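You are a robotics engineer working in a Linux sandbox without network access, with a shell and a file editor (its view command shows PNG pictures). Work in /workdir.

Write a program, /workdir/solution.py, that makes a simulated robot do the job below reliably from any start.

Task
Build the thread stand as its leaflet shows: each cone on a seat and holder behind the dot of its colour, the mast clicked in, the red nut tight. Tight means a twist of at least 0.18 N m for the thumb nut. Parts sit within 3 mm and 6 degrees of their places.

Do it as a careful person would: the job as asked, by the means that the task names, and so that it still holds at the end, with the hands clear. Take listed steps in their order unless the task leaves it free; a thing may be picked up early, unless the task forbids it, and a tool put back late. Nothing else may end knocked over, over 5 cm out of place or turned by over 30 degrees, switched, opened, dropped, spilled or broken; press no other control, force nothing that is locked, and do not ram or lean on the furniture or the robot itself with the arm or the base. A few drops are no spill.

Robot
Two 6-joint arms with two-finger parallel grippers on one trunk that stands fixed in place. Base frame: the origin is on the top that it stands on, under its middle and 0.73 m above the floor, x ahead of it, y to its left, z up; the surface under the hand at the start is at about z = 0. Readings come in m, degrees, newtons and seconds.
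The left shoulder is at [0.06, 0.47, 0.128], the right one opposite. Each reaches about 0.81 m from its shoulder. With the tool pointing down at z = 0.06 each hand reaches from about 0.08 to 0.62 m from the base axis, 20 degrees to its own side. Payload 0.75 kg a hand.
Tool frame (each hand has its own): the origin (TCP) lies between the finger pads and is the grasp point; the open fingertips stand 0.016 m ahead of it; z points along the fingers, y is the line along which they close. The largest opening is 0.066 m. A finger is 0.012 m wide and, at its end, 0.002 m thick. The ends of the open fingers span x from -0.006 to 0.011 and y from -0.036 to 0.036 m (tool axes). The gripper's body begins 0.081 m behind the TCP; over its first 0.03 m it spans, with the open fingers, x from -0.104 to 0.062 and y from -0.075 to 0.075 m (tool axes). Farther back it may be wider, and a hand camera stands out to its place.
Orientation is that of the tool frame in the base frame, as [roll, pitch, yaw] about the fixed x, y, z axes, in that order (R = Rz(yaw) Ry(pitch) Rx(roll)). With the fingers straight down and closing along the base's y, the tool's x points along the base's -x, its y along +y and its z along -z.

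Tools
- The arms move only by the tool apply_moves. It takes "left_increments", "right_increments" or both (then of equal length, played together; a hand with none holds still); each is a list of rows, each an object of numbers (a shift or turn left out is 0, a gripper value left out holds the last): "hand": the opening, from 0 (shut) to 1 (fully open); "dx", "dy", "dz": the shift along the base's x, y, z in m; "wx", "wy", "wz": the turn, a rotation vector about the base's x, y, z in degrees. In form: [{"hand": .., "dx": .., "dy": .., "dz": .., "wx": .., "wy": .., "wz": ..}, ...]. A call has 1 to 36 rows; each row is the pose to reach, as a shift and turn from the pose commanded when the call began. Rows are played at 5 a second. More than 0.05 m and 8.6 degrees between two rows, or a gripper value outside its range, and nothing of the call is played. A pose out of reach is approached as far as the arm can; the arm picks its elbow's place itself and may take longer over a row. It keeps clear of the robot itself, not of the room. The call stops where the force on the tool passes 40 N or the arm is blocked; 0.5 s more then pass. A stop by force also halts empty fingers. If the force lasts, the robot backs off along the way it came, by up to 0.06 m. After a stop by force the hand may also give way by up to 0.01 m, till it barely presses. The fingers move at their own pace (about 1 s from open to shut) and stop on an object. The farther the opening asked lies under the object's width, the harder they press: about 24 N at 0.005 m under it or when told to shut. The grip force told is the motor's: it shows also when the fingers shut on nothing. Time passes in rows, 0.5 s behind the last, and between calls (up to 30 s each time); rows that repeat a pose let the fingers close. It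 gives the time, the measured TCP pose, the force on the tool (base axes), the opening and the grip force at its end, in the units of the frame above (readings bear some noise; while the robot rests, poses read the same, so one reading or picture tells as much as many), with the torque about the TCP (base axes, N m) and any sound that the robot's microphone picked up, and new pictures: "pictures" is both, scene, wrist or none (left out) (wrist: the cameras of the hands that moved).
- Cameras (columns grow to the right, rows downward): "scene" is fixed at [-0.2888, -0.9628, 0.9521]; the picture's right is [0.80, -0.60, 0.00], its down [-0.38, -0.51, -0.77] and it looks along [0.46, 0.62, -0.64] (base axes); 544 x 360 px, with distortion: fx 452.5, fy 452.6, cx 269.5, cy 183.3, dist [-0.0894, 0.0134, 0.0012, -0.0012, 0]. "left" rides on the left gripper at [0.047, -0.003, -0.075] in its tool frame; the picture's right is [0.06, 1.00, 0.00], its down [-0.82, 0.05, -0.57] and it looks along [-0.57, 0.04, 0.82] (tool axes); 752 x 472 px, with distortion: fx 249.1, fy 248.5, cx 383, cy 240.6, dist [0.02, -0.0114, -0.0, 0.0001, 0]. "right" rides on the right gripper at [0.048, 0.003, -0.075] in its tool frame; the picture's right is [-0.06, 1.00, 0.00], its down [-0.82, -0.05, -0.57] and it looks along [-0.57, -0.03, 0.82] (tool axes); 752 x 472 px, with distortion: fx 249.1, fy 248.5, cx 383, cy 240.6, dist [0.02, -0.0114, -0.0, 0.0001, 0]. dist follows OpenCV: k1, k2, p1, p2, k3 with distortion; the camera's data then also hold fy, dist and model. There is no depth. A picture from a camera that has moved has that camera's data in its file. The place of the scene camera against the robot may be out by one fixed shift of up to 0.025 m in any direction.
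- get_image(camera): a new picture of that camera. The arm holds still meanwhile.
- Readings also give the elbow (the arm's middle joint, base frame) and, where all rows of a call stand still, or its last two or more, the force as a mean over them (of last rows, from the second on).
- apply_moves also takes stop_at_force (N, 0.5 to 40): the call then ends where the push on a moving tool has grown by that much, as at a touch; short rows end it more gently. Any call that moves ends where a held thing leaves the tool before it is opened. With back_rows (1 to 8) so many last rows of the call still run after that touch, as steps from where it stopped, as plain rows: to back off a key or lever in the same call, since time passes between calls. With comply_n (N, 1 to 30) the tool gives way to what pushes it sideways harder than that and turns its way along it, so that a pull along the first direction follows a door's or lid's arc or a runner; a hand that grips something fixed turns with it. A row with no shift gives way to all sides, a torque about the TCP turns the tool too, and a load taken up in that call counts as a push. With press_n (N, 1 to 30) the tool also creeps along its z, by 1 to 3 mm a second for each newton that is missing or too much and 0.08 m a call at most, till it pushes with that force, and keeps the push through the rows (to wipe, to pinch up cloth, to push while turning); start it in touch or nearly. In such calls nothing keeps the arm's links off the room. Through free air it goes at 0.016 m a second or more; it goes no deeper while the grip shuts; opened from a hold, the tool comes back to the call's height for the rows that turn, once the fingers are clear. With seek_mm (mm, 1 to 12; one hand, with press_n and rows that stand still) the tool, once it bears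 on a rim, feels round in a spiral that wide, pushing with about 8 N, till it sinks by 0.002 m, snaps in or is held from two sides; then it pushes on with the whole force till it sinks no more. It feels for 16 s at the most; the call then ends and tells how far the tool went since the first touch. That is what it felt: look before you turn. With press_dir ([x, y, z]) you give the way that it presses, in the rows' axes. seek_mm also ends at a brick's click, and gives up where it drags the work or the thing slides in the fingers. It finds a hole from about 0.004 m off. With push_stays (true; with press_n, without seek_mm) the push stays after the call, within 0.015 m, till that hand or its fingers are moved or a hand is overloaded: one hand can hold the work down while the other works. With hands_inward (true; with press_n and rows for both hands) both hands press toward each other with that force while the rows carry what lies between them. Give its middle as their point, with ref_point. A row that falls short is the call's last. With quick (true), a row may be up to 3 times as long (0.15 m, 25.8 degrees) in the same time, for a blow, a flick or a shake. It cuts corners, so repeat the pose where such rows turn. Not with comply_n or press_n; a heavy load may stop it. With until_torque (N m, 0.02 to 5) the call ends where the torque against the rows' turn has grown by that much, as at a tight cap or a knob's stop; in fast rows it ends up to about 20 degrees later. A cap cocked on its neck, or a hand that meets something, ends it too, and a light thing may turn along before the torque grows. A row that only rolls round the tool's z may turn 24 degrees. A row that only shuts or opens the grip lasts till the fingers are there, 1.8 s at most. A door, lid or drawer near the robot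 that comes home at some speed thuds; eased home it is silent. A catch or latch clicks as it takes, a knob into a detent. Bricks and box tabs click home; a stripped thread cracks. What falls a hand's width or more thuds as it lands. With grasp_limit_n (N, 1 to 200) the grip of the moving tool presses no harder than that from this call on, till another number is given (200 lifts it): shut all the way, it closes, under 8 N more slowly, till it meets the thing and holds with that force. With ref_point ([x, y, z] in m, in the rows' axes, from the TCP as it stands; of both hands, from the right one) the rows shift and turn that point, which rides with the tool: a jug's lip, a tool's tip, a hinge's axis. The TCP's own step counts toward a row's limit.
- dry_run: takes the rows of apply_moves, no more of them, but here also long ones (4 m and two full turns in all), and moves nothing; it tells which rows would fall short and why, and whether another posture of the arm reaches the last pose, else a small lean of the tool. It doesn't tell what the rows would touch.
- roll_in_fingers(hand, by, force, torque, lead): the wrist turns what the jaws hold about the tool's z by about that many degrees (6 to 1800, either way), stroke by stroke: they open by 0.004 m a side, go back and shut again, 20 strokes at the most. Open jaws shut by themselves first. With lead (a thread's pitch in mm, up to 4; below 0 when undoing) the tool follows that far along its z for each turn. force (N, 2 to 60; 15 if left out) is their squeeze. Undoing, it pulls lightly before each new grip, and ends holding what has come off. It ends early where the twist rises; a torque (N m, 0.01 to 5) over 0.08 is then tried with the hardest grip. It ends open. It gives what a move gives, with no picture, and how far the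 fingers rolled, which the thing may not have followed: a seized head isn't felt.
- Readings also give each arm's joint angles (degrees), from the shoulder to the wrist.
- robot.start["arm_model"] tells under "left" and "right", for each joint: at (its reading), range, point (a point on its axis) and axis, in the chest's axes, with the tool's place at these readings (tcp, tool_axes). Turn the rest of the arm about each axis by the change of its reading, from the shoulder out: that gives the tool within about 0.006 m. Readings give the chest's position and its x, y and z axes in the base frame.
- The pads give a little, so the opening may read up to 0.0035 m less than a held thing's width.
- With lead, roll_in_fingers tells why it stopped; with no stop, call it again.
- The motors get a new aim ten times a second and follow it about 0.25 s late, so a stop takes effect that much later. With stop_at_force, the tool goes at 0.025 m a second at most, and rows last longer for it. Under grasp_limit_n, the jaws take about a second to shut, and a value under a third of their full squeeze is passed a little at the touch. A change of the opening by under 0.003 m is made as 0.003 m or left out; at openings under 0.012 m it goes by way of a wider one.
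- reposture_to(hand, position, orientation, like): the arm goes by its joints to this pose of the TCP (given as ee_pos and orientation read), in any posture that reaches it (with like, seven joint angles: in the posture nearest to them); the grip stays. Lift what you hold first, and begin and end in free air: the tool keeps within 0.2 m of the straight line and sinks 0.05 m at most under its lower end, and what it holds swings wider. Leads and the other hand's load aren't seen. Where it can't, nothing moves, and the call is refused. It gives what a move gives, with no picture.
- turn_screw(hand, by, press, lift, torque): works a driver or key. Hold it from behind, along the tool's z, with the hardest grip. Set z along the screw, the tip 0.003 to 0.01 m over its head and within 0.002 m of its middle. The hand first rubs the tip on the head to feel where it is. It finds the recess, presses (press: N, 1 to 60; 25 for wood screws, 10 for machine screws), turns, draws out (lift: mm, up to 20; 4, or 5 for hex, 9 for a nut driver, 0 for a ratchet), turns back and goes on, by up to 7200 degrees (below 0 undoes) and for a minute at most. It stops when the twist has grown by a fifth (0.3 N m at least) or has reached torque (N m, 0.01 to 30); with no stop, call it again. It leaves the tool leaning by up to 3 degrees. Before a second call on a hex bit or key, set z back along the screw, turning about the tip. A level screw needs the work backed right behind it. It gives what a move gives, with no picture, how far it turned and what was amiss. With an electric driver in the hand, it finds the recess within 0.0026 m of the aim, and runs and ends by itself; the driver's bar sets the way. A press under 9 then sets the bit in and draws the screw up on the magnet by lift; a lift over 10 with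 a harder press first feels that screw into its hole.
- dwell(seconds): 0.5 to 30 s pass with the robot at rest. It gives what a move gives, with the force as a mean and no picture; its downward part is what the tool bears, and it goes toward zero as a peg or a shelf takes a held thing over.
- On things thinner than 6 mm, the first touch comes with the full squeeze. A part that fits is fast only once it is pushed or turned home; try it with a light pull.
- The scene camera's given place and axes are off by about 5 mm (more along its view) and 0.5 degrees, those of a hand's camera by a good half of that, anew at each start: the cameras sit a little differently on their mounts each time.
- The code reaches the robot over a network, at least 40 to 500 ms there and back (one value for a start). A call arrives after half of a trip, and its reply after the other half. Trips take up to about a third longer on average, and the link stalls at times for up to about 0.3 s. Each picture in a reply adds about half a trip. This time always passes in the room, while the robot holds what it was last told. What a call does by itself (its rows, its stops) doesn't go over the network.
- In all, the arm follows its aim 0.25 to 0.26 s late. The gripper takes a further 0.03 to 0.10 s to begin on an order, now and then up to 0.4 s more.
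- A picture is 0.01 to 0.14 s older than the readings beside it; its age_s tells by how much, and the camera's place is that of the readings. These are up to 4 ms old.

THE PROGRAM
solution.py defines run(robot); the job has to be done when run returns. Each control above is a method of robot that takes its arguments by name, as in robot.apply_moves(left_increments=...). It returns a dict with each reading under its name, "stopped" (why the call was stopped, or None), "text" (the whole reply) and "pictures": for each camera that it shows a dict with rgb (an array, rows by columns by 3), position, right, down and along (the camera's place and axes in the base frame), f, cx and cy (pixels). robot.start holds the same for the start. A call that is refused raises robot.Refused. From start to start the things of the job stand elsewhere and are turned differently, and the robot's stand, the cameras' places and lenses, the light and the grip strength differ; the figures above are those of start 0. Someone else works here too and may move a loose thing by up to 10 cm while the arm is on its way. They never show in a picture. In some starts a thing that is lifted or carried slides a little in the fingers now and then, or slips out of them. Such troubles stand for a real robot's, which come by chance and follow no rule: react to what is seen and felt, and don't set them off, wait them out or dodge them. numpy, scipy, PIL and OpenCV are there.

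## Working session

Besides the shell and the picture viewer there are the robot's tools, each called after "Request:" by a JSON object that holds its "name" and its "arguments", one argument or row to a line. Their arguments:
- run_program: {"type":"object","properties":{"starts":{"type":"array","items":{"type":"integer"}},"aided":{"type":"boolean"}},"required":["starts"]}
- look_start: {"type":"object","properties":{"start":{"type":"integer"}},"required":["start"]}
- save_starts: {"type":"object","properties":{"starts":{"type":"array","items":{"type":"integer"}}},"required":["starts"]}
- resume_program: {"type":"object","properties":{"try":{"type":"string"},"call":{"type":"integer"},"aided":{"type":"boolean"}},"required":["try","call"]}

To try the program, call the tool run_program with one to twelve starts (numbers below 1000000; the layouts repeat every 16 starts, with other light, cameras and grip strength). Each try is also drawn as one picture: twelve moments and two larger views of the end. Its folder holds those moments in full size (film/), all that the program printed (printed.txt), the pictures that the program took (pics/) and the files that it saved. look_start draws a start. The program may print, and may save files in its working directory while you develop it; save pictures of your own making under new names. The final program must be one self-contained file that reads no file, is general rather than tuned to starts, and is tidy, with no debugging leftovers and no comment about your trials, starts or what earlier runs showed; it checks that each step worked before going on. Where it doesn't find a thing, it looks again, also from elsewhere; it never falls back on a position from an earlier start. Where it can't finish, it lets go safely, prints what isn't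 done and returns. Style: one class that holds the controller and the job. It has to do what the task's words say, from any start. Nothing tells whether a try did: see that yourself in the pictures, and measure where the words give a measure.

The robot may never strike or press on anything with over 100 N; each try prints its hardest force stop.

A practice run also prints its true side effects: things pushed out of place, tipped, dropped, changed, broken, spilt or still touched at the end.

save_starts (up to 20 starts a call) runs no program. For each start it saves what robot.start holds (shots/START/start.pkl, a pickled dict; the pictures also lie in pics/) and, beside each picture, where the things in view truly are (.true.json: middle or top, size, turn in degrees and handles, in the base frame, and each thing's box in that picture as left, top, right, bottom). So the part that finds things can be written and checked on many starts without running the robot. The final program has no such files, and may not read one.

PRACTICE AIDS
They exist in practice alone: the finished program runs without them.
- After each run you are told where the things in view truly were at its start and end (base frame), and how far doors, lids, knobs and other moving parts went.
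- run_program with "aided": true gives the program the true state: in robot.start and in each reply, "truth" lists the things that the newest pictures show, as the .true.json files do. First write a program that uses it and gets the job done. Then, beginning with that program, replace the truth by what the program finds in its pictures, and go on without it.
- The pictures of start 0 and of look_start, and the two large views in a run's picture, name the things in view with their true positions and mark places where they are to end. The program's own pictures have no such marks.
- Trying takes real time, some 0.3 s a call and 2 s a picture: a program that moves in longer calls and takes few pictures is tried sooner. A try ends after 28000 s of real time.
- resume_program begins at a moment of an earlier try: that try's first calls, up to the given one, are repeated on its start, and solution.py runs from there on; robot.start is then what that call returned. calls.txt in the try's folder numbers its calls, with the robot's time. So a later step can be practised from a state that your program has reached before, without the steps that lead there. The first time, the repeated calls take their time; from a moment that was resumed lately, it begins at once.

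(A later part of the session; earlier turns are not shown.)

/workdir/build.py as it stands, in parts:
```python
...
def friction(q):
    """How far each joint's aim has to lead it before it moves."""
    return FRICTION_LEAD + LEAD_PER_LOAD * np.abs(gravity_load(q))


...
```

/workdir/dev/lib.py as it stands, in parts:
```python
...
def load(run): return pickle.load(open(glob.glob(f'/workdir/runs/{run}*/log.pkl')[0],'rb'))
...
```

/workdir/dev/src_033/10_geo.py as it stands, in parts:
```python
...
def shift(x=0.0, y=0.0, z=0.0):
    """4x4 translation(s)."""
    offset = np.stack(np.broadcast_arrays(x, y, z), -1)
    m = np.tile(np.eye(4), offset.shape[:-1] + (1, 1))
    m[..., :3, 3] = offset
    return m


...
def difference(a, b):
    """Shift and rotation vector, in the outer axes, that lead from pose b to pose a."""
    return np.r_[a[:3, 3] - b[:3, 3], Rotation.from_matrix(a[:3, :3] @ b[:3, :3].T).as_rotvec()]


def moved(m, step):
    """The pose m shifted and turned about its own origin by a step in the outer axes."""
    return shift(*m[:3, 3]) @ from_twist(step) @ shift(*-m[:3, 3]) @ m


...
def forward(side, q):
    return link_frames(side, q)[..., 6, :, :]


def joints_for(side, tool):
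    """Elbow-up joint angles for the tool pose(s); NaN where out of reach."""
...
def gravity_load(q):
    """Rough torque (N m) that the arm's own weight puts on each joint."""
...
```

```bash
cd /workdir; grep -n "def friction" -A8 src/10_geo.py; grep -n "def gravity_load" -A12 src/10_geo.py; dev/x <<'E'
import pickle
for r,ids in (('036_start212',[393,394,395,396,397,402,403,404,405,406,444,445,446,447,449,450,451,452]),('036_start220',[498,499,500,501,504,505,506,507,508,509,510,511,512,513,514,515,516,517,518])):
    L=pickle.load(open(f'/workdir/runs/{r}/log.pkl','rb'))
    print(r)
    for i in ids:
        n,kw,rep=L[i]
        rows=kw.get('right_increments'); l=rows[-1]
        print(i,len(rows),'H' if 'hand' in rows[0] else ' ',np.round([l.get(k,0)*s for k,s in zip(('dx','dy','dz','wx','wy','wz'),(1e3,1e3,1e3,1,1,1))],1),np.round(np.array(rep['right_ee_pos'])*1000,1),rep['right_contact_force'],rep['right_joint angles'],rep['time_s'])
print(L[513][2]['text'])
E
grep -l "pop" runs/*/calls.txt | head; dev/x <<'E'
import pickle,glob
for f in sorted(glob.glob('/workdir/runs/03[1-6]*/log.pkl')):
    L=pickle.load(open(f,'rb'))
    h=[(i,s.strip()) for i,(n,k,r) in enumerate(L) for s in r.get('text','').split('\n') if 'heard' in s]
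    print(f.split('/')[-2],h)
E
```

```text
101:def friction(q):
102-    """How far each joint's aim has to lead it before it moves."""
103-    return FRICTION_LEAD + LEAD_PER_LOAD * np.abs(gravity_load(q))
89:def gravity_load(q):
90-    """Rough torque (N m) that the arm's own weight puts on each joint."""
91-    frames = link_frames("left", q)
92-    load = np.zeros(q.shape)
93-    for link, place, weight in LINK_WEIGHTS:
94-        point = frames[..., link, :3, :] @ np.r_[place, 1]
95-        for j in range(1, min(link, 4) + 1):
96-            lever, axis = point - frames[..., j, :3, 3], frames[..., j, :3, JOINT_AXES[j]]
97-            load[..., j] += weight * (axis[..., 1] * lever[..., 0] - axis[..., 0] * lever[..., 1])
98-    return load
99-
100-
101-def friction(q):
036_start212
393 2 H [0. 0. 0. 0. 0. 0.] [409.9 -76.6 218.8] [-19.9, -18.5, -8.4] [44.5, 40.9, 0.0, 29.7, 10.8, 108.8, -88.0] 721.7
394 23   [  -3.1    2.7   -1.1    3.3    6.7 -159.9] [408.7 -78.1 219. ] [-15.5, -15.1, -7.9] [44.7, 34.0, 0.0, 42.2, 9.6, 99.3, -67.6] 723.7
395 2   [-3.2 -0.4 33.7  3.  -2.7 -3. ] [408.6 -75.4 234.4] [-3.3, -4.2, -11.2] [45.0, 34.0, 0.0, 39.2, 9.5, 100.4, -64.7] 724.6
396 2   [-0.  -2.  -4.7 -0.4  0.8 -3.1] [408.5 -76.  231.8] [17.9, 18.7, 6.2] [45.0, 33.0, 0.0, 41.4, 9.3, 98.8, -62.2] 725.6
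397 2   [-0.1  0.1 -0.1  0.1  0.2 -3. ] [409.2 -77.5 231.6] [21.7, 20.7, 8.6] [45.0, 32.5, 0.0, 42.3, 8.8, 98.3, -59.5] 726.6
402 2   [-0.1 -0.   0.2  0.2  0.2 -3. ] [408.8 -77.8 231.7] [15.3, 13.6, 2.6] [45.7, 30.3, 0.0, 46.1, 7.1, 95.0, -44.4] 731.5
403 2 H [0. 0. 0. 0. 0. 0.] [408.  -77.7 234.3] [15.3, 14.9, 6.3] [45.8, 30.0, 0.0, 46.1, 6.9, 94.9, -43.9] 732.7
404 7   [  5.6   2.5 -18.8  -2.8  -1.   42.5] [408.5 -76.8 234.6] [-18.8, -16.5, -11.4] [44.5, 38.5, 0.0, 31.1, 11.0, 107.3, -85.1] 734.7
405 2   [ -1.2   1.2 -13.7  -1.3   0.6   0. ] [409.3 -77.9 221.5] [2.9, 2.4, 5.8] [44.5, 38.8, 0.0, 33.1, 10.6, 106.5, -85.8] 735.7
406 2   [-3.8 -2.6 25.   2.  -2.1 -0.7] [408.4 -76.6 223.8] [1.5, 0.2, -7.0] [44.7, 38.7, 0.0, 32.8, 10.4, 106.5, -85.1] 736.7
444 2 H [0. 0. 0. 0. 0. 0.] [410.1 -76.5 218.4] [-3.9, -4.0, 0.6] [44.5, 38.6, 0.0, 34.0, 10.6, 105.5, -86.4] 848.0
445 23   [  -3.     2.4   -1.5    3.6    7.1 -160.2] [408.8 -77.3 222.3] [-16.8, -16.1, -11.4] [44.6, 36.8, 0.0, 36.5, 10.4, 103.8, -82.2] 849.1
446 2   [-3.9 -2.3 22.5  1.9 -1.7 -3.1] [409.2 -76.8 222.2] [23.3, 23.7, 8.6] [44.5, 36.8, 0.0, 36.5, 10.4, 103.6, -80.7] 850.1
447 2   [-0.3  0.2 -0.1  0.1  0.2 -3. ] [409.1 -76.8 222.2] [23.5, 21.7, 8.2] [44.6, 36.2, 0.0, 37.5, 10.4, 102.7, -78.1] 851.1
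449 2   [-0.  -0.  -0.1  0.1  0.2 -3. ] [408.5 -77.3 222.1] [22.8, 20.6, 8.8] [44.7, 34.4, 0.0, 40.9, 10.0, 100.1, -73.7] 853.1
450 2 H [0. 0. 0. 0. 0. 0.] [408.2 -77.7 226.3] [13.7, 12.8, 5.6] [44.8, 33.9, 0.0, 40.9, 9.7, 100.0, -72.1] 854.3
451 3   [ 2.4  3.1  3.6 -1.   0.6  1.7] [408.6 -77.1 251.6] [-17.9, -17.0, -11.8] [44.8, 36.1, 0.0, 32.1, 10.0, 105.5, -72.6] 855.5
452 1   [0. 0. 0. 0. 0. 0.] [408.7 -77.  251.6] [-16.6, -16.5, -12.2] [44.8, 36.1, 0.0, 32.0, 10.0, 105.5, -72.6] 856.3
036_start220
498 2 H [0. 0. 0. 0. 0. 0.] [ 409.  -128.2  216. ] [12.3, 13.6, 2.4] [44.6, 26.4, 0.0, 54.9, -0.5, 97.2, -156.7] 942.0
499 36   [  1.7  -0.2  -1.5  -4.7  -4.5 107.7] [ 410.8 -127.6  215.2] [8.1, 6.9, 6.9] [44.2, 27.9, 0.0, 52.7, 0.3, 99.1, 31.7] 948.8
500 2   [ 0.6  1.3  5.7  0.5 -0.2 -3.1] [ 410.8 -127.6  215.3] [-18.4, -19.2, -13.3] [44.2, 27.9, 0.0, 52.6, 0.3, 99.2, 32.6] 949.8
501 2   [ 0.4 -0.4 -0.   0.1  0.1 -3.1] [ 410.7 -127.6  215.4] [-18.3, -17.9, -12.1] [44.2, 28.0, 0.0, 52.4, 0.3, 99.4, 35.7] 950.8
504 2   [-0.9 -0.9  2.4  0.3 -0.2 -3. ] [ 410.8 -127.5  215.5] [-5.6, -6.4, -3.8] [44.2, 28.1, 0.0, 52.2, 0.3, 99.5, 44.2] 953.8
505 2   [-2.6 -2.6 10.5  0.8 -0.7 -3. ] [ 410.9 -127.5  215.6] [6.4, 4.9, -2.0] [44.2, 28.1, 0.0, 52.2, 0.2, 99.5, 47.4] 954.8
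506 2   [-0.6 -0.6  3.8  0.4 -0.2 -3. ] [ 410.8 -127.6  215.7] [15.5, 14.4, -0.1] [44.3, 28.1, 0.0, 52.3, 0.2, 99.5, 49.8] 955.8
507 2   [ 0.  -0.1 -0.   0.1  0.1 -3. ] [ 410.7 -127.7  215.7] [14.5, 12.3, -0.3] [44.3, 28.0, 0.0, 52.3, 0.1, 99.5, 52.7] 956.8
508 2 H [0. 0. 0. 0. 0. 0.] [ 409.9 -129.4  225.4] [8.6, 7.2, 1.4] [44.3, 26.9, 0.0, 52.3, 0.0, 99.5, 54.6] 958.0
509 31   [  -2.1   -0.9   -0.3    6.4    6.2 -148.3] [ 407.4 -130.8  233.3] [10.0, 9.0, 5.9] [44.5, 27.4, 0.0, 50.0, -0.4, 102.1, -156.0] 964.8
510 3   [  0.5   3.1 -14.2   0.4  -0.5  -0.6] [ 409.  -127.5  214.8] [18.3, 17.3, 9.7] [44.7, 27.3, 0.0, 53.6, -0.7, 98.4, -155.5] 966.1
511 2   [ 0.7 -1.8  0.5  0.6 -0.3 -0.5] [ 408.6 -127.9  214.6] [18.5, 17.9, 9.1] [44.7, 26.5, 0.0, 55.0, -0.7, 97.1, -155.2] 967.1
512 2 H [0. 0. 0. 0. 0. 0.] [ 408.7 -128.1  214.2] [17.0, 16.9, 8.2] [44.7, 26.4, 0.0, 55.3, -0.7, 96.9, -155.3] 968.5
513 36   [  2.   -0.5   0.   -4.7  -4.3 107.9] [ 408.8 -128.2  214.2] [6.8, 7.1, 6.6] [44.7, 26.3, 0.0, 55.3, -0.7, 96.9, -153.0] 969.5
514 2   [-1.6 -2.9 25.8  2.5 -1.9 -3.3] [ 408.1 -128.8  219.2] [-4.7, -3.6, -10.9] [44.7, 26.1, 0.0, 54.8, -0.7, 97.4, -152.1] 970.5
515 2   [  2.    2.1 -23.5  -1.8   2.1  -3. ] [ 408.7 -129.5  222.6] [-5.5, -5.0, -0.4] [44.5, 25.7, 0.0, 54.7, -0.5, 97.4, -150.7] 971.5
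516 2   [-1.5  1.5 -0.  -0.  -0.  -2.7] [ 408.4 -128.6  222.6] [-3.2, -5.3, -0.2] [44.8, 25.7, 0.0, 54.7, -0.9, 97.2, -148.0] 972.5
517 2 H [0. 0. 0. 0. 0. 0.] [ 408.1 -127.7  220.4] [-15.4, -14.6, -10.3] [44.8, 26.0, 0.0, 54.6, -0.8, 97.3, -146.0] 973.7
518 4   [ 0.1  1.3 36.9  0.6 -1.   2.4] [ 408.8 -127.6  256.2] [-17.3, -16.9, -13.6] [44.9, 27.6, 0.0, 45.1, -0.9, 104.2, -147.9] 975.1
time_s: 969.5
left_ee_pos: [0.2208, 0.3308, 0.2987]
left_orientation: [178.1, 0.5, -177.4]
left_contact_force: [0.2, 0.5, 0.8]
left_moment: [0.01, -0.01, -0.01]
left_width: 0.0413
left_grip_force: 0.0
left_joint angles: [42.5, -25.4, 0.0, 101.1, -1.7, 105.3, 44.6]
left_elbow: [0.0051, 0.5211, 0.425]
right_ee_pos: [0.4088, -0.1282, 0.2142]
right_orientation: [180.0, -1.5, 17.5]
right_contact_force: [6.8, 7.1, 6.6]
right_moment: [-0.17, 0.34, -0.43]
right_width: 0.0301
right_grip_force: 33.5
right_joint angles: [44.7, 26.3, 0.0, 55.3, -0.7, 96.9, -153.0]
right_elbow: [0.1929, -0.339, 0.3702]
right joints allow a turn about the tool's z of: [330.0, -20.0]
chest position: [0.0002, -0.0001, 0.1282]
chest axes: [[1.0, 0.0, 0.0], [0.0, 1.0, 0.0], [0.0, 0.0, 1.0]]
stopped in row 2 (right hand): the torque grew by the amount asked; the commanded pose is now the measured one
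031_start2030 [(301, 'heard: snap')]
031_start2035 [(252, 'heard: snap')]
031_start2047 [(314, 'heard: snap')]
031_start2051 [(242, 'heard: snap')]
031_start2061 [(282, 'heard: snap')]
031_start2065 [(318, 'heard: snap')]
031_start2096 [(288, 'heard: snap')]
031_start99 [(258, 'heard: snap')]
032_start101 [(278, 'heard: snap')]
032_start102 [(287, 'heard: snap')]
032_start103 [(293, 'heard: snap')]
032_start104 [(252, 'heard: snap')]
032_start105 [(297, 'heard: snap')]
032_start106 [(299, 'heard: snap')]
032_start107 [(268, 'heard: snap')]
032_start108 [(289, 'heard: snap')]
032_start111 [(284, 'heard: snap')]
032_start99 [(250, 'heard: snap')]
034_start201 [(317, 'heard: snap')]
034_start206 [(300, 'heard: snap')]
035_start214 [(312, 'heard: snap')]
035_start215 [(285, 'heard: snap')]
035_start216 [(296, 'heard: snap')]
036_start212 [(278, 'heard: snap'), (395, 'heard: pop')]
036_start213 [(281, 'heard: snap')]
036_start217 [(304, 'heard: snap')]
036_start218 [(280, 'heard: snap')]
036_start219 [(284, 'heard: snap')]
036_start220 [(346, 'heard: snap'), (514, 'heard: pop')]
036_start221 [(282, 'heard: snap')]
036_start222 [(301, 'heard: snap')]
```

```bash
cd /workdir; sed -n 1,88p src/10_geo.py; cat > /tmp/aim.py <<'E'
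import pickle
from scipy.optimize import least_squares
def series(run,side='right'):
    L=pickle.load(open(f'/workdir/runs/{run}/log.pkl','rb')); out=[]
    for i,(n,kw,rep) in enumerate(L):
        pose=shift(*rep[side+'_ee_pos']); pose[:3,:3]=Rotation.from_euler('xyz',rep[side+'_orientation'],degrees=True).as_matrix()
        q=joints_for(side,pose)
        J=np.array([difference(forward(side,q+d),forward(side,q))/1e-5 for d in np.eye(6)*1e-5])
        tau=-J@np.r_[rep[side+'_contact_force'],rep[side+'_moment']]
        rows=kw.get(side+'_increments'); step=np.zeros(6)
        if rows: step=np.array([rows[-1].get(k,0)*s for k,s in zip(('dx','dy','dz','wx','wy','wz'),(1,1,1,DEG,DEG,DEG))])
        out.append((i,q,tau,step,bool(rows) and (bool(rep.get('stopped')) or 'press_n' in kw),pose))
    return out
S=series('036_start212')
n=next(k for k,s in enumerate(S) if s[4]); print('first stop',n)
def aims(S,c0):
    c=c0; A=[]
    for k,s in enumerate(S):
        if k: c=moved(c,s[3])
        A.append(joints_for('right',c))
    return np.array(A)
Q=np.array([s[1] for s in S]); T=np.array([s[2] for s in S]); G=gravity_load(Q)
def res(x,ret=False):
    A=aims(S[:n],moved(S[0][5],x)); R=[];P=[]
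    for j in range(6):
        X=np.c_[T[:n,j],G[:n,j],np.ones(n)] if j in (1,2,3,4) else np.c_[T[:n,j],np.ones(n)]
        y=(A-Q[:n])[:,j]/DEG; ok=np.isfinite(y); p=np.linalg.lstsq(X[ok],y[ok],rcond=None)[0]; R.append(np.where(ok,y-X@p,0)); P.append(p)
    return (P,R) if ret else np.r_[np.concatenate(R),x*30]
x=least_squares(res,np.zeros(6),loss='soft_l1',f_scale=.1).x; P,R=res(x,True)
print(x/[MM,MM,MM,DEG,DEG,DEG])
for j in range(6): print(j,np.round(P[j],3),np.std(R[j]).round(3),np.median(np.abs(R[j])).round(3))
E
dev/x < /tmp/aim.py
```

```text
# ---------------------------------------------------------------- geometry

def turn(axis, angle):
    """4x4 rotation(s) about the axis 0, 1 or 2."""
    angle = np.asarray(angle, float)
    m = np.zeros(angle.shape + (4, 4))
    i, j = (axis + 1) % 3, (axis + 2) % 3
    m[..., axis, axis] = m[..., 3, 3] = 1
    m[..., i, i] = m[..., j, j] = np.cos(angle)
    m[..., j, i] = np.sin(angle)
    m[..., i, j] = -m[..., j, i]
    return m


def shift(x=0.0, y=0.0, z=0.0):
    """4x4 translation(s)."""
    offset = np.stack(np.broadcast_arrays(x, y, z), -1)
    m = np.tile(np.eye(4), offset.shape[:-1] + (1, 1))
    m[..., :3, 3] = offset
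    return m


def inverse(m):
    return np.linalg.inv(m)


def apply(m, points):
    return points @ np.swapaxes(m[..., :3, :3], -1, -2) + (m[..., None, :3, 3] if m.ndim > 2 else m[:3, 3])


def from_twist(twist):
    m = shift(*twist[:3])
    m[:3, :3] = Rotation.from_rotvec(twist[3:]).as_matrix()
    return m


def to_twist(m):
    return np.r_[m[:3, 3], Rotation.from_matrix(m[:3, :3]).as_rotvec()]


def difference(a, b):
    """Shift and rotation vector, in the outer axes, that lead from pose b to pose a."""
    return np.r_[a[:3, 3] - b[:3, 3], Rotation.from_matrix(a[:3, :3] @ b[:3, :3].T).as_rotvec()]


def moved(m, step):
    """The pose m shifted and turned about its own origin by a step in the outer axes."""
    return shift(*m[:3, 3]) @ from_twist(step) @ shift(*-m[:3, 3]) @ m


def yaw_of(m):
    return np.arctan2(m[1, 0], m[0, 0])


def pointing(yaw, lean):
    """Tool orientation: fingers down, then swung by lean toward the heading yaw."""
    return turn(2, yaw) @ turn(1, np.pi - np.asarray(lean))


# ---------------------------------------------------------------- arm kinematics

def link_frames(side, q):
    """Frames of the six joints and of the tool, shape (..., 7, 4, 4)."""
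    frame, frames = shift(*SHOULDER[side]), []
    for j, (axis, length) in enumerate(zip(JOINT_AXES, (0, 0, UPPER_ARM, FOREARM, 0, 0))):
        frame = frame @ shift(length) @ turn(axis, q[..., j])
        frames.append(frame)
    frames.append(frame @ shift(HAND_LENGTH) @ turn(1, np.pi / 2))
    return np.stack(frames, -3)


def forward(side, q):
    return link_frames(side, q)[..., 6, :, :]


def joints_for(side, tool):
    """Elbow-up joint angles for the tool pose(s); NaN where out of reach."""
    wrist = tool[..., :3, 3] - HAND_LENGTH * tool[..., :3, 2] - SHOULDER[side]
    cosine = ((wrist ** 2).sum(-1) - UPPER_ARM ** 2 - FOREARM ** 2) / (2 * UPPER_ARM * FOREARM)
    elbow = np.arccos(np.where(np.abs(cosine) < 1, cosine, np.nan))
    waist = np.arctan2(wrist[..., 1], wrist[..., 0])
    shoulder = (-np.arctan2(wrist[..., 2], np.hypot(wrist[..., 0], wrist[..., 1]))
                - np.arctan2(FOREARM * np.sin(elbow), UPPER_ARM + FOREARM * cosine))
    w = turn(1, -shoulder - elbow) @ turn(2, -waist) @ tool @ turn(1, -np.pi / 2)
    return np.stack([waist, shoulder, elbow, np.arctan2(w[..., 1, 0], -w[..., 2, 0]),
                     np.arccos(np.clip(w[..., 0, 0], -1, 1)), np.arctan2(w[..., 0, 1], w[..., 0, 2])], -1)


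first stop 278
[-0.71 -1.35  9.33  1.08 -0.88  0.  ]
0 [ 0.11 -0.05] 0.136 0.07
1 [ 0.27 -0.09 -0.35] 0.752 0.407
2 [ 0.1  -0.27  0.56] 0.269 0.089
3 [ 0.08 -2.33  0.06] 0.128 0.095
4 [-0.04 -0.63 -0.14] 0.296 0.165
5 [ 2.71 -0.11] 0.217 0.111
```

```bash
cd /workdir; cat > /tmp/aim2.py <<'E'
exec(open('/tmp/aim.py').read().split("S=series")[0])
for run,lo,hi in (('036_start220',340,352),('036_start220',484,520),('036_start212',386,412),('036_start212',440,453)):
    S=series(run); q0=S[0][1]; c=forward('right',q0-SAG_PER_LOAD*gravity_load(q0)); print(run)
    for i,q,tau,step,stop,pose in S:
        c=moved(c,step) if not stop else pose
        if lo<=i<hi:
            a=joints_for('right',c); bal=q-SAG_PER_LOAD*gravity_load(q)
            print(i,'STOP' if stop else '    ','aim-bal',((a-bal)/DEG)[:5],'tau',tau[:5],'q',(q/DEG)[1:3],'z %.1f'%(pose[2,3]*1000))
    print('band',friction(q)/DEG,'sag',SAG_PER_LOAD*gravity_load(q)/DEG)
E
dev/x < /tmp/aim2.py
```

```text
036_start220
340      aim-bal [ 0.03 -1.4   0.12  0.03  0.22] tau [0.07 1.09 5.93 0.04 4.67] q [-52.08  46.88] z 196.8
341      aim-bal [-0.19  0.6   0.19  0.17  0.18] tau [-0.43  1.07  0.66 -0.18 -0.08] q [-51.5   46.99] z 191.3
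342      aim-bal [-0.3  -1.56 -0.03  0.39  0.5 ] tau [-0.6   1.04  5.4  -0.26  4.22] q [-52.03  47.09] z 195.3
343      aim-bal [-0.32 -0.89  0.68  0.39 -0.34] tau [-0.74  3.12  6.03 -0.28  3.29] q [-52.89  49.54] z 189.8
344      aim-bal [-0.2   0.88 -0.1   0.22  0.56] tau [-0.93  1.81  1.91 -0.4   0.67] q [-52.31  51.46] z 174.8
345      aim-bal [0.02 0.71 0.12 0.01 0.39] tau [ 0.    2.66  2.43 -0.04  0.45] q [-52.18  53.4 ] z 163.6
346 STOP aim-bal [0.   1.4  0.33 0.01 0.01] tau [-0.21  9.57  8.35 -0.07  1.6 ] q [-53.01  55.04] z 162.1
347      aim-bal [-0.    1.46  0.25 -0.06  0.1 ] tau [-0.01  0.95  1.6   0.1   0.67] q [-53.07  55.11] z 162.2
348      aim-bal [-0.03  0.96 -1.7   0.08  0.85] tau [ 0.12 -3.09 -5.8  -0.06 -3.98] q [-49.79  35.18] z 237.6
349      aim-bal [-0.03  0.95 -1.64  0.09  0.8 ] tau [ 0.5  -3.01 -5.61  0.05 -3.85] q [-49.77  35.11] z 237.8
350      aim-bal [ 0.44 -2.02  0.5  -0.33  0.22] tau [ 0.39 -0.18  4.01  0.29  2.24] q [-69.85 102.36] z 57.5
351      aim-bal [ 0.43 -2.    0.47 -0.33  0.22] tau [ 0.19 -0.07  4.4   0.22  2.45] q [-69.87 102.39] z 57.5
band [0.14 0.62 0.42 0.1  0.16 0.14] sag [0.   0.36 0.31 0.   0.   0.  ]
036_start220
484      aim-bal [-0.17  1.94 -2.98  0.42  2.31] tau [ 0.09 -0.14 -1.54 -0.06 -1.55] q [-52.16  43.3 ] z 216.1
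485      aim-bal [ 0.24 -0.6  -1.95 -0.6   1.63] tau [-0.75 -0.65  1.3  -0.4   2.  ] q [-51.37  42.11] z 215.5
486      aim-bal [ 0.35 -0.06 -2.84 -0.42  2.55] tau [-0.18 -2.71 -1.21 -0.14  0.72] q [-52.25  43.6 ] z 215.3
487      aim-bal [ 0.34 -0.05 -2.79 -0.36  2.41] tau [-0.15 -1.62 -0.2  -0.03  0.98] q [-52.26  43.55] z 215.6
488      aim-bal [-0.04 -0.72 -1.14  0.53  1.05] tau [-0.55  1.52  5.58 -0.28  4.34] q [-51.76  41.98] z 219.5
489      aim-bal [-0.09 -0.05 -2.33  0.49  2.23] tau [-0.28  1.98  6.16 -0.02  4.53] q [-52.48  43.26] z 219.0
490      aim-bal [ 0.18  1.83 -2.19  0.25  2.01] tau [ 0.02  1.08 -0.25 -0.04 -1.05] q [-51.98  43.24] z 214.8
491      aim-bal [ 0.2   0.11 -2.41  0.22  2.1 ] tau [0.35 1.78 6.16 0.13 4.65] q [-52.89  43.33] z 222.1
492      aim-bal [ 0.08  0.07 -2.35  0.22  2.08] tau [-0.26 -0.34  3.47 -0.14  3.32] q [-52.85  43.28] z 222.1
493      aim-bal [ 0.37  0.15 -1.64 -0.47  1.42] tau [-0.11  2.84  5.57 -0.04  3.43] q [-52.22  42.47] z 220.9
494      aim-bal [ 0.41  0.17 -1.72 -0.23  1.54] tau [-0.14  1.76  3.39 -0.14  2.53] q [-52.49  43.02] z 220.3
495      aim-bal [ 0.39  0.18 -1.73 -0.21  1.52] tau [0.53 0.59 2.44 0.29 1.87] q [-52.5   43.03] z 220.4
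496      aim-bal [-0.12 -0.73 -1.26  0.64  1.26] tau [0.09 1.89 6.19 0.07 4.65] q [-51.56  42.31] z 216.1
497      aim-bal [-0.11 -0.12 -2.22  0.43  2.14] tau [-0.4   1.42  5.72 -0.17  4.45] q [-52.28  43.46] z 216.3
498      aim-bal [-0.11 -0.07 -2.36  0.42  2.23] tau [-0.49 -0.59  3.39 -0.16  3.51] q [-52.33  43.6 ] z 216.0
499 STOP aim-bal [ 0.    1.42  0.32 -0.    0.  ] tau [0.56 2.18 3.37 0.05 1.85] q [-50.87  41.34] z 215.2
500      aim-bal [-0.02  1.53 -0.94  0.19  0.61] tau [ 0.23 -3.77 -7.51  0.21 -4.9 ] q [-50.87  41.32] z 215.3
501      aim-bal [-0.09  1.45 -0.78  0.18  0.44] tau [-0.18 -3.32 -7.05  0.13 -4.75] q [-50.82  41.21] z 215.4
502      aim-bal [-0.19  1.29 -0.5   0.24  0.16] tau [ 0.13 -3.09 -6.54  0.27 -4.37] q [-50.69  40.98] z 215.5
503      aim-bal [-0.2   1.24 -0.42  0.28 -0.01] tau [-0.17 -2.8  -5.22  0.06 -3.58] q [-50.68  40.97] z 215.5
504      aim-bal [-0.23  0.67  0.06  0.32 -0.25] tau [-0.04 -0.93 -2.2  -0.02 -1.51] q [-50.67  40.95] z 215.5
505      aim-bal [-0.25 -0.87  0.6   0.35 -0.32] tau [ 0.06 -1.39  0.89  0.03  1.89] q [-50.65  40.91] z 215.6
506      aim-bal [-0.32 -1.33  0.64  0.53 -0.38] tau [-0.11 -1.97  3.06  0.14  4.16] q [-50.69  40.94] z 215.7
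507      aim-bal [-0.31 -1.39  0.74  0.48 -0.51] tau [ 0.15 -1.77  2.78  0.08  3.83] q [-50.67  40.91] z 215.7
508      aim-bal [-0.29 -0.23  0.67  0.62 -0.41] tau [ 0.42 -0.57  1.86  0.09  2.08] q [-51.85  40.98] z 225.4
509      aim-bal [-0.04 -2.22  5.54  0.05 -5.07] tau [0.3  1.12 3.2  0.02 2.36] q [-51.4   38.71] z 233.3
510      aim-bal [ 0.   -2.72  5.52  0.14 -5.17] tau [0.26 2.15 6.32 0.16 4.64] q [-51.44  42.36] z 214.8
511      aim-bal [-0.29 -2.58  5.12  0.31 -4.79] tau [0.07 1.83 6.36 0.01 4.8 ] q [-52.32  43.85] z 214.6
512      aim-bal [-0.26 -2.54  4.99  0.31 -4.69] tau [-0.07  1.61  5.88  0.02  4.49] q [-52.36  43.99] z 214.2
513 STOP aim-bal [0.   1.4  0.32 0.   0.01] tau [ 0.28  2.01  3.16 -0.09  1.63] q [-52.33  43.94] z 214.2
514      aim-bal [-0.24 -0.71 -0.23  0.28 -0.02] tau [-0.39 -4.43 -3.84 -0.03 -0.89] q [-52.7   43.58] z 219.2
515      aim-bal [-0.04  1.83  0.77  0.09 -0.34] tau [-0.52 -0.01 -1.75  0.11 -2.  ] q [-52.98  43.39] z 222.6
516      aim-bal [ 0.01  1.91  0.64  0.33 -0.08] tau [ 0.13  0.09 -1.34  0.19 -1.57] q [-53.03  43.48] z 222.6
517      aim-bal [-0.03  1.56  0.8   0.18 -0.25] tau [-0.21 -2.67 -5.92 -0.01 -3.91] q [-52.68  43.32] z 220.4
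518      aim-bal [0.1  1.66 0.42 0.2  0.03] tau [-0.04 -3.14 -6.31 -0.18 -4.57] q [-51.23  33.95] z 256.2
519      aim-bal [ 0.09  1.62  0.53  0.2  -0.04] tau [ 0.77 -2.84 -5.96  0.21 -4.41] q [-51.19  33.84] z 256.4
band [0.14 0.62 0.42 0.1  0.16 0.14] sag [0.   0.36 0.31 0.   0.   0.  ]
036_start212
386      aim-bal [-0.16  2.83 -4.32  0.68  2.5 ] tau [-0.94 -2.74 -5.05  0.08 -4.67] q [-39.02  19.48] z 224.3
387      aim-bal [-0.18  0.46 -3.93  0.76  2.25] tau [ 0.33 -2.78 -1.06  0.19  0.67] q [-39.69  20.76] z 224.0
388      aim-bal [-0.27  3.48 -5.55  0.78  3.28] tau [ 0.12  1.35  0.86 -0.01  0.01] q [-39.86  21.13] z 223.9
389      aim-bal [-0.31  2.99 -4.59  0.63  2.41] tau [-0.21  1.82 -0.92  0.08 -2.34] q [-39.37  20.17] z 224.2
390      aim-bal [ 0.46  2.1  -2.83 -0.64  1.8 ] tau [ 1.15  0.41 -4.19  0.33 -5.01] q [-44.26  29.12] z 222.9
391      aim-bal [ 0.29  1.84 -2.46 -0.39  1.67] tau [ 1.19 -3.04 -5.6   0.01 -4.44] q [-44.    28.76] z 222.5
392      aim-bal [-0.17  2.65 -4.14  0.61  2.48] tau [-1.29 -2.57 -5.   -0.01 -4.8 ] q [-38.51  18.85] z 222.8
393      aim-bal [-0.16  1.95 -3.63  0.59  1.9 ] tau [-1.31 -1.25 -4.31 -0.27 -4.73] q [-37.8   18.35] z 218.8
394 STOP aim-bal [ 0.    1.51  0.32 -0.06  0.03] tau [-0.62 -2.03 -4.98  0.02 -4.26] q [-44.82  30.99] z 219.0
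395      aim-bal [-0.01 -1.57  2.24 -0.08 -1.53] tau [ 0.18 -5.25 -3.97  0.24 -1.23] q [-44.94  28.25] z 234.4
396      aim-bal [-0.1  -1.26  2.03 -0.12 -0.93] tau [ 0.38  0.57  4.92 -0.23  5.26] q [-45.81  30.28] z 231.8
397      aim-bal [ 0.01 -1.36  2.19  0.07 -1.27] tau [ 1.15  1.13  5.93 -0.01  5.86] q [-46.24  31.05] z 231.6
398      aim-bal [ 0.07 -1.3   2.1   0.24 -1.18] tau [ 0.97  0.98  5.66 -0.06  5.49] q [-46.81  32.01] z 231.7
399      aim-bal [ 0.12 -1.29  2.08  0.27 -1.24] tau [0.93 0.85 5.9  0.02 5.85] q [-47.29  32.86] z 231.6
400      aim-bal [ 0.12 -0.84  1.3   0.24 -0.72] tau [1.   1.13 5.73 0.04 5.25] q [-48.2   34.42] z 231.7
401      aim-bal [ 0.12 -1.05  1.72  0.2  -1.03] tau [ 0.66  0.75  5.49 -0.04  5.24] q [-48.39  34.73] z 231.7
402      aim-bal [ 0.1  -1.5   2.47  0.26 -1.69] tau [ 1.11 -1.02  3.12  0.37  3.82] q [-48.36  34.66] z 231.7
403      aim-bal [-0.08 -1.11  2.3   0.56 -1.5 ] tau [ 0.73  0.64  4.28 -0.02  4.01] q [-48.75  34.83] z 234.3
404      aim-bal [-0.02  1.32  1.83 -0.41 -1.02] tau [-1.5  -2.97 -5.25 -0.08 -4.73] q [-40.29  19.82] z 234.6
405      aim-bal [ 0.37  1.21  2.14 -0.57 -1.43] tau [ 0.24  2.31  1.68 -0.19  0.4 ] q [-39.96  21.79] z 221.5
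406      aim-bal [ 0.26 -1.71  2.94 -0.52 -1.92] tau [ 0.51 -3.39 -1.51  0.33  0.57] q [-40.07  21.52] z 223.8
407      aim-bal [ 0.22 -1.23  2.33 -0.47 -1.4 ] tau [1.05 1.58 5.42 0.21 5.64] q [-40.56  22.12] z 225.2
408      aim-bal [-0.15 -1.04  5.92  0.6  -4.64] tau [ 1.22 -0.19 -3.85  0.28 -4.37] q [-41.69  24.34] z 223.8
409      aim-bal [-0.23 -1.    5.86  0.72 -4.58] tau [ 0.72 -1.8  -3.93 -0.06 -3.55] q [-41.73  24.4 ] z 223.9
410      aim-bal [ 0.01  2.    0.45 -0.48 -0.12] tau [-1.55 -2.96 -5.58 -0.06 -4.83] q [-41.24  23.45] z 225.0
411      aim-bal [ 0.09  1.36  1.78 -0.84 -1.03] tau [-1.19 -2.77 -5.25 -0.14 -4.74] q [-39.88  21.13] z 224.1
band [0.14 0.63 0.42 0.1  0.16 0.14] sag [ 0.    0.36  0.31 -0.    0.01  0.  ]
036_start212
440      aim-bal [ 0.17  1.43  1.31 -0.69 -0.81] tau [-0.94 -0.49 -3.75 -0.27 -4.26] q [-40.57  23.29] z 219.7
441      aim-bal [-0.19 -0.23  4.48  0.73 -3.87] tau [ 1.18  0.57 -3.7   0.13 -4.39] q [-43.84  29.24] z 218.5
442      aim-bal [-0.2  -0.43  4.82  0.69 -4.08] tau [ 0.61  0.18 -0.83  0.26 -1.09] q [-43.64  28.89] z 218.4
443      aim-bal [ 0.07  1.2   2.07 -0.55 -1.21] tau [-1.06 -2.65 -4.89  0.01 -4.25] q [-40.29  22.71] z 219.9
444      aim-bal [ 0.18  1.14  1.87 -0.66 -1.09] tau [-0.12  0.74 -0.51  0.12 -1.2 ] q [-40.22  22.9 ] z 218.4
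445 STOP aim-bal [ 0.    1.54  0.31 -0.06  0.02] tau [-0.61 -3.55 -5.72  0.27 -4.47] q [-41.98  25.3 ] z 222.3
446      aim-bal [ 0.15 -1.67  1.62 -0.22 -0.95] tau [ 0.82  0.94  5.79 -0.02  6.28] q [-41.99  25.34] z 222.2
447      aim-bal [ 0.2  -1.76  1.78 -0.26 -1.11] tau [1.39 0.76 5.53 0.16 5.9 ] q [-42.58  26.41] z 222.2
448      aim-bal [ 0.16 -1.4   1.08 -0.18 -0.74] tau [ 0.94  0.88  5.76 -0.08  5.84] q [-43.6   28.27] z 222.0
449      aim-bal [ 0.2  -1.16  0.67 -0.25 -0.39] tau [ 1.15  1.16  5.81 -0.02  5.59] q [-44.47  29.79] z 222.1
450      aim-bal [ 0.06 -0.8   0.87  0.16 -0.47] tau [0.77 0.74 3.56 0.02 3.45] q [-44.83  29.59] z 226.3
451      aim-bal [ 0.19  1.28  1.39 -0.1  -0.43] tau [-1.03 -2.71 -5.19  0.01 -4.73] q [-42.77  20.92] z 251.6
452      aim-bal [ 0.19  1.21  1.52 -0.11 -0.49] tau [-0.7  -3.12 -5.23  0.2  -4.54] q [-42.7   20.79] z 251.6
band [0.14 0.63 0.42 0.1  0.16 0.14] sag [ 0.    0.36  0.31 -0.    0.01  0.  ]
```

```bash
cd /workdir; cat > /tmp/aim3.py <<'E'
import pickle,glob
def pose_of(rep,side):
    pose=shift(*rep[side+'_ee_pos']); pose[:3,:3]=Rotation.from_euler('xyz',rep[side+'_orientation'],degrees=True).as_matrix(); return pose
keys=set()
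for f in sorted(glob.glob('/workdir/runs/0[23]*/log.pkl'))[-70:]:
    L=pickle.load(open(f,'rb'))
    for i,(n,kw,rep) in enumerate(L):
        if 'heard' in rep.get('text',''): keys|={k for k in rep if 'left' not in k and 'right' not in k}
        side=next((s for s in ('left','right') if s+'_increments' in kw),None)
        if not side or not (rep.get('stopped') or 'press_n' in kw) or rep.get('stopped')=='drop': continue
        kind='press' if not rep.get('stopped') else 'torque' if 'torque' in rep['stopped'] else rep['stopped'].split(': ')[-1][:60]
        c=p0=pose_of(rep,side); q0=joints_for(side,c); prev=q0
        for j in range(i+1,min(i+4,len(L))):
            n2,kw2,rep2=L[j]; rows=kw2.get(side+'_increments')
            if not rows: continue
            if rep2.get('stopped') or 'press_n' in kw2: break
            c=moved(c,np.array([rows[-1].get(k,0)*s for k,s in zip(('dx','dy','dz','wx','wy','wz'),(1,1,1,DEG,DEG,DEG))]))
            p=pose_of(rep2,side); q=joints_for(side,p)
            if p[2,3]-p0[2,3]>.012 and np.linalg.norm(difference(p,p0)[3:])<.3:
                want=forward(side,q-SAG_PER_LOAD*gravity_load(q)+friction(q)*np.clip((q-prev)/(.3*DEG),-1,1))
                sag=difference(forward(side,q0-SAG_PER_LOAD*gravity_load(q0)),p0)
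                if kind!='press' or f.split('/')[-2][:3]=='036': print(f.split('/')[-2],i,kind,'hidden',difference(want,c)[:3]*1000,'sag',sag[:3]*1000, rep[side+'_contact_force'])
                break
            prev=q
print(keys)
E
dev/x < /tmp/aim3.py; grep -n "take_readings\|clicked\|forget_command" src/*.py
```

```text
021_start12 259 the force on the tool passed its limit at 44 N (the readings hidden [ 1.13  1.33 11.22] sag [ 1.33  3.35 13.95] [3.1, 6.1, 4.6]
023_start49 307 the force on the tool passed its limit at 42 N (the readings hidden [ 1.21 -2.45 -1.16] sag [ 1.68 -0.64  1.74] [-3.0, -2.4, 9.9]
023_start49 359 the force on the tool passed its limit at 50 N (the readings hidden [-0.3  -0.25  0.62] sag [ 1.7  -0.65  1.78] [-0.4, -1.7, 8.2]
023_start49 398 the force on the tool passed its limit at 49 N (the readings hidden [ 1.69 -1.08 -0.91] sag [ 1.7  -0.65  1.74] [-2.3, -1.4, 7.4]
031_start2096 233 the held thing left the tool; the commanded pose is now the  hidden [0.61 1.1  3.87] sag [1.14 0.65 4.76] [-0.5, 1.2, -0.4]
031_start99 271 the force on the tool passed its limit at 46 N (the readings hidden [0.41 2.28 2.03] sag [0.47 2.89 3.82] [-1.1, -1.5, 3.5]
031_start99 295 the force on the tool passed its limit at 47 N (the readings hidden [ 3.05 -0.18  1.35] sag [ 2.58 -0.22  3.12] [0.4, -2.4, 5.9]
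031_start99 315 the force on the tool passed its limit at 40 N (the readings hidden [ 1.72 -1.22  1.18] sag [2.26 0.77 2.06] [-1.8, 3.4, 4.0]
031_start99 355 the force on the tool passed its limit at 40 N (the readings hidden [1.44 3.31 0.99] sag [2.17 0.7  2.35] [-0.4, -0.5, -0.7]
036_start212 278 press hidden [ 0.86 -1.8  -5.44] sag [ 0.03  0.27 15.26] [8.1, 8.0, 19.3]
036_start212 394 torque hidden [-0.12  1.59  4.01] sag [-1.46 -1.15 15.57] [-15.5, -15.1, -7.9]
036_start213 281 press hidden [ -0.73   0.43 -16.76] sag [ 0.3   0.12 12.08] [5.4, 5.4, 28.7]
036_start217 304 press hidden [ -1.45   0.18 -13.86] sag [ 0.29  0.19 13.62] [6.2, 4.8, 25.5]
036_start218 280 press hidden [-0.27 -2.1  -9.6 ] sag [ 0.08  0.24 15.34] [10.7, 10.8, 21.9]
036_start219 284 press hidden [ 1.67 -0.49 -9.05] sag [-0.04 -0.01 13.94] [5.8, 9.1, 21.4]
036_start220 346 press hidden [ 0.36  0.19 -8.85] sag [ 0.16  0.13 13.74] [8.0, 8.5, 22.1]
036_start221 282 press hidden [ -0.67   0.62 -11.36] sag [ 0.16  0.25 11.8 ] [5.9, 6.3, 23.9]
036_start222 301 press hidden [ 0.49 -0.05 -6.56] sag [ 0.17  0.31 11.64] [5.7, 5.6, 19.4]
{'chest axes', 'heard', 'time_s', 'pictures', 'stopped', 'truth', 'chest position', 'text'}
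src/40_arm.py:20:        self.clicked = False
src/40_arm.py:33:        self.take_readings(arm, reply)
src/40_arm.py:41:    def take_readings(arm, reply):
src/40_arm.py:73:            self.take_readings(arm, reply)
src/40_arm.py:75:            self.clicked |= "snap" in reply["text"] or "click" in reply["text"]
src/40_arm.py:77:                self.forget_command(arm)
src/40_arm.py:112:    def forget_command(arm):
src/40_arm.py:145:            self.take_readings(arm, reply)
src/40_arm.py:148:            self.forget_command(arm)
src/50_see.py:6:        self.take_readings(arm, reply)
src/70_handle.py:180:            if not self.clicked:
src/70_handle.py:182:                dbg('press', force, apply(self.tool(arm), arm.held.pose[:3, 3]) * 1000, self.clicked)
src/70_handle.py:183:        return self.clicked
src/70_handle.py:256:            home, self.clicked = shift(aside * x + ahead * y, aside * y - ahead * x) @ home, False
src/70_handle.py:323:        if there and abs(height) < 4 * MM and site.kind != "nut" and (site.kind != "mast" or self.clicked):
```

```bash
cd /workdir; dev/x <<'E'
import pickle,glob,collections
C=collections.Counter()
for f in sorted(glob.glob('/workdir/runs/0[23]*/log.pkl'))[-40:]:
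    L=pickle.load(open(f,'rb'))
    for i,(n,kw,rep) in enumerate(L): C[(n,repr(rep.get('heard','-absent-')))]+=1
print(C)
E
sed -n 1,30p src/50_see.py
```

```text
Counter({('apply_moves', "'-absent-'"): 16257, ('start', "'-absent-'"): 40, ('apply_moves', "'snap'"): 36, ('apply_moves', "'pop'"): 2, ('apply_moves', "'thud'"): 1})
    # ------------------------------------------------------------ seeing

    def look(self, arm):
        """A new picture of the arm's camera, straightened, with the fingers masked out."""
        reply = self.robot.apply_moves(**{arm.side + "_increments": [{"dz": 0.0}]}, pictures="wrist")
        self.take_readings(arm, reply)
        self.feel_grip(arm)
        rgb = reply["pictures"][arm.side]["rgb"].astype(np.float32)
        image = cv2.GaussianBlur(cv2.remap(rgb, arm.straighten, None, cv2.INTER_CUBIC,
                                           borderMode=cv2.BORDER_REPLICATE), (0, 0), 0.6).clip(0)
        view = Record(arm=arm, q=arm.q, opening=arm.opening, image=image, focal=arm.focal, centre=arm.centre,
                      colours=None, edges=None)
        if len(arm.finger_views) < 5 and not arm.held:
            self.measure_mount(view)
        view.clear = self.clear_pixels(arm, arm.opening)
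        return self.place_view(view)

    def place_view(self, view):
        view.tool = self.tool(view.arm, view.q)
        view.camera = view.tool @ view.arm.mount
        view.from_base = inverse(view.camera)
        return view

    @staticmethod
    def clear_pixels(arm, opening, fingers=True):
        rows, columns = arm.straighten.shape[:2]
        covered = ((arm.straighten < 1) | (arm.straighten > (columns - 2, rows - 2))).any(2).astype(np.uint8)
        covered[[0, -1]] = covered[:, [0, -1]] = 1
        lens = Record(from_base=inverse(arm.mount), focal=arm.focal, centre=arm.centre)
        for hull in FINGER_HULLS if fingers else ():
```

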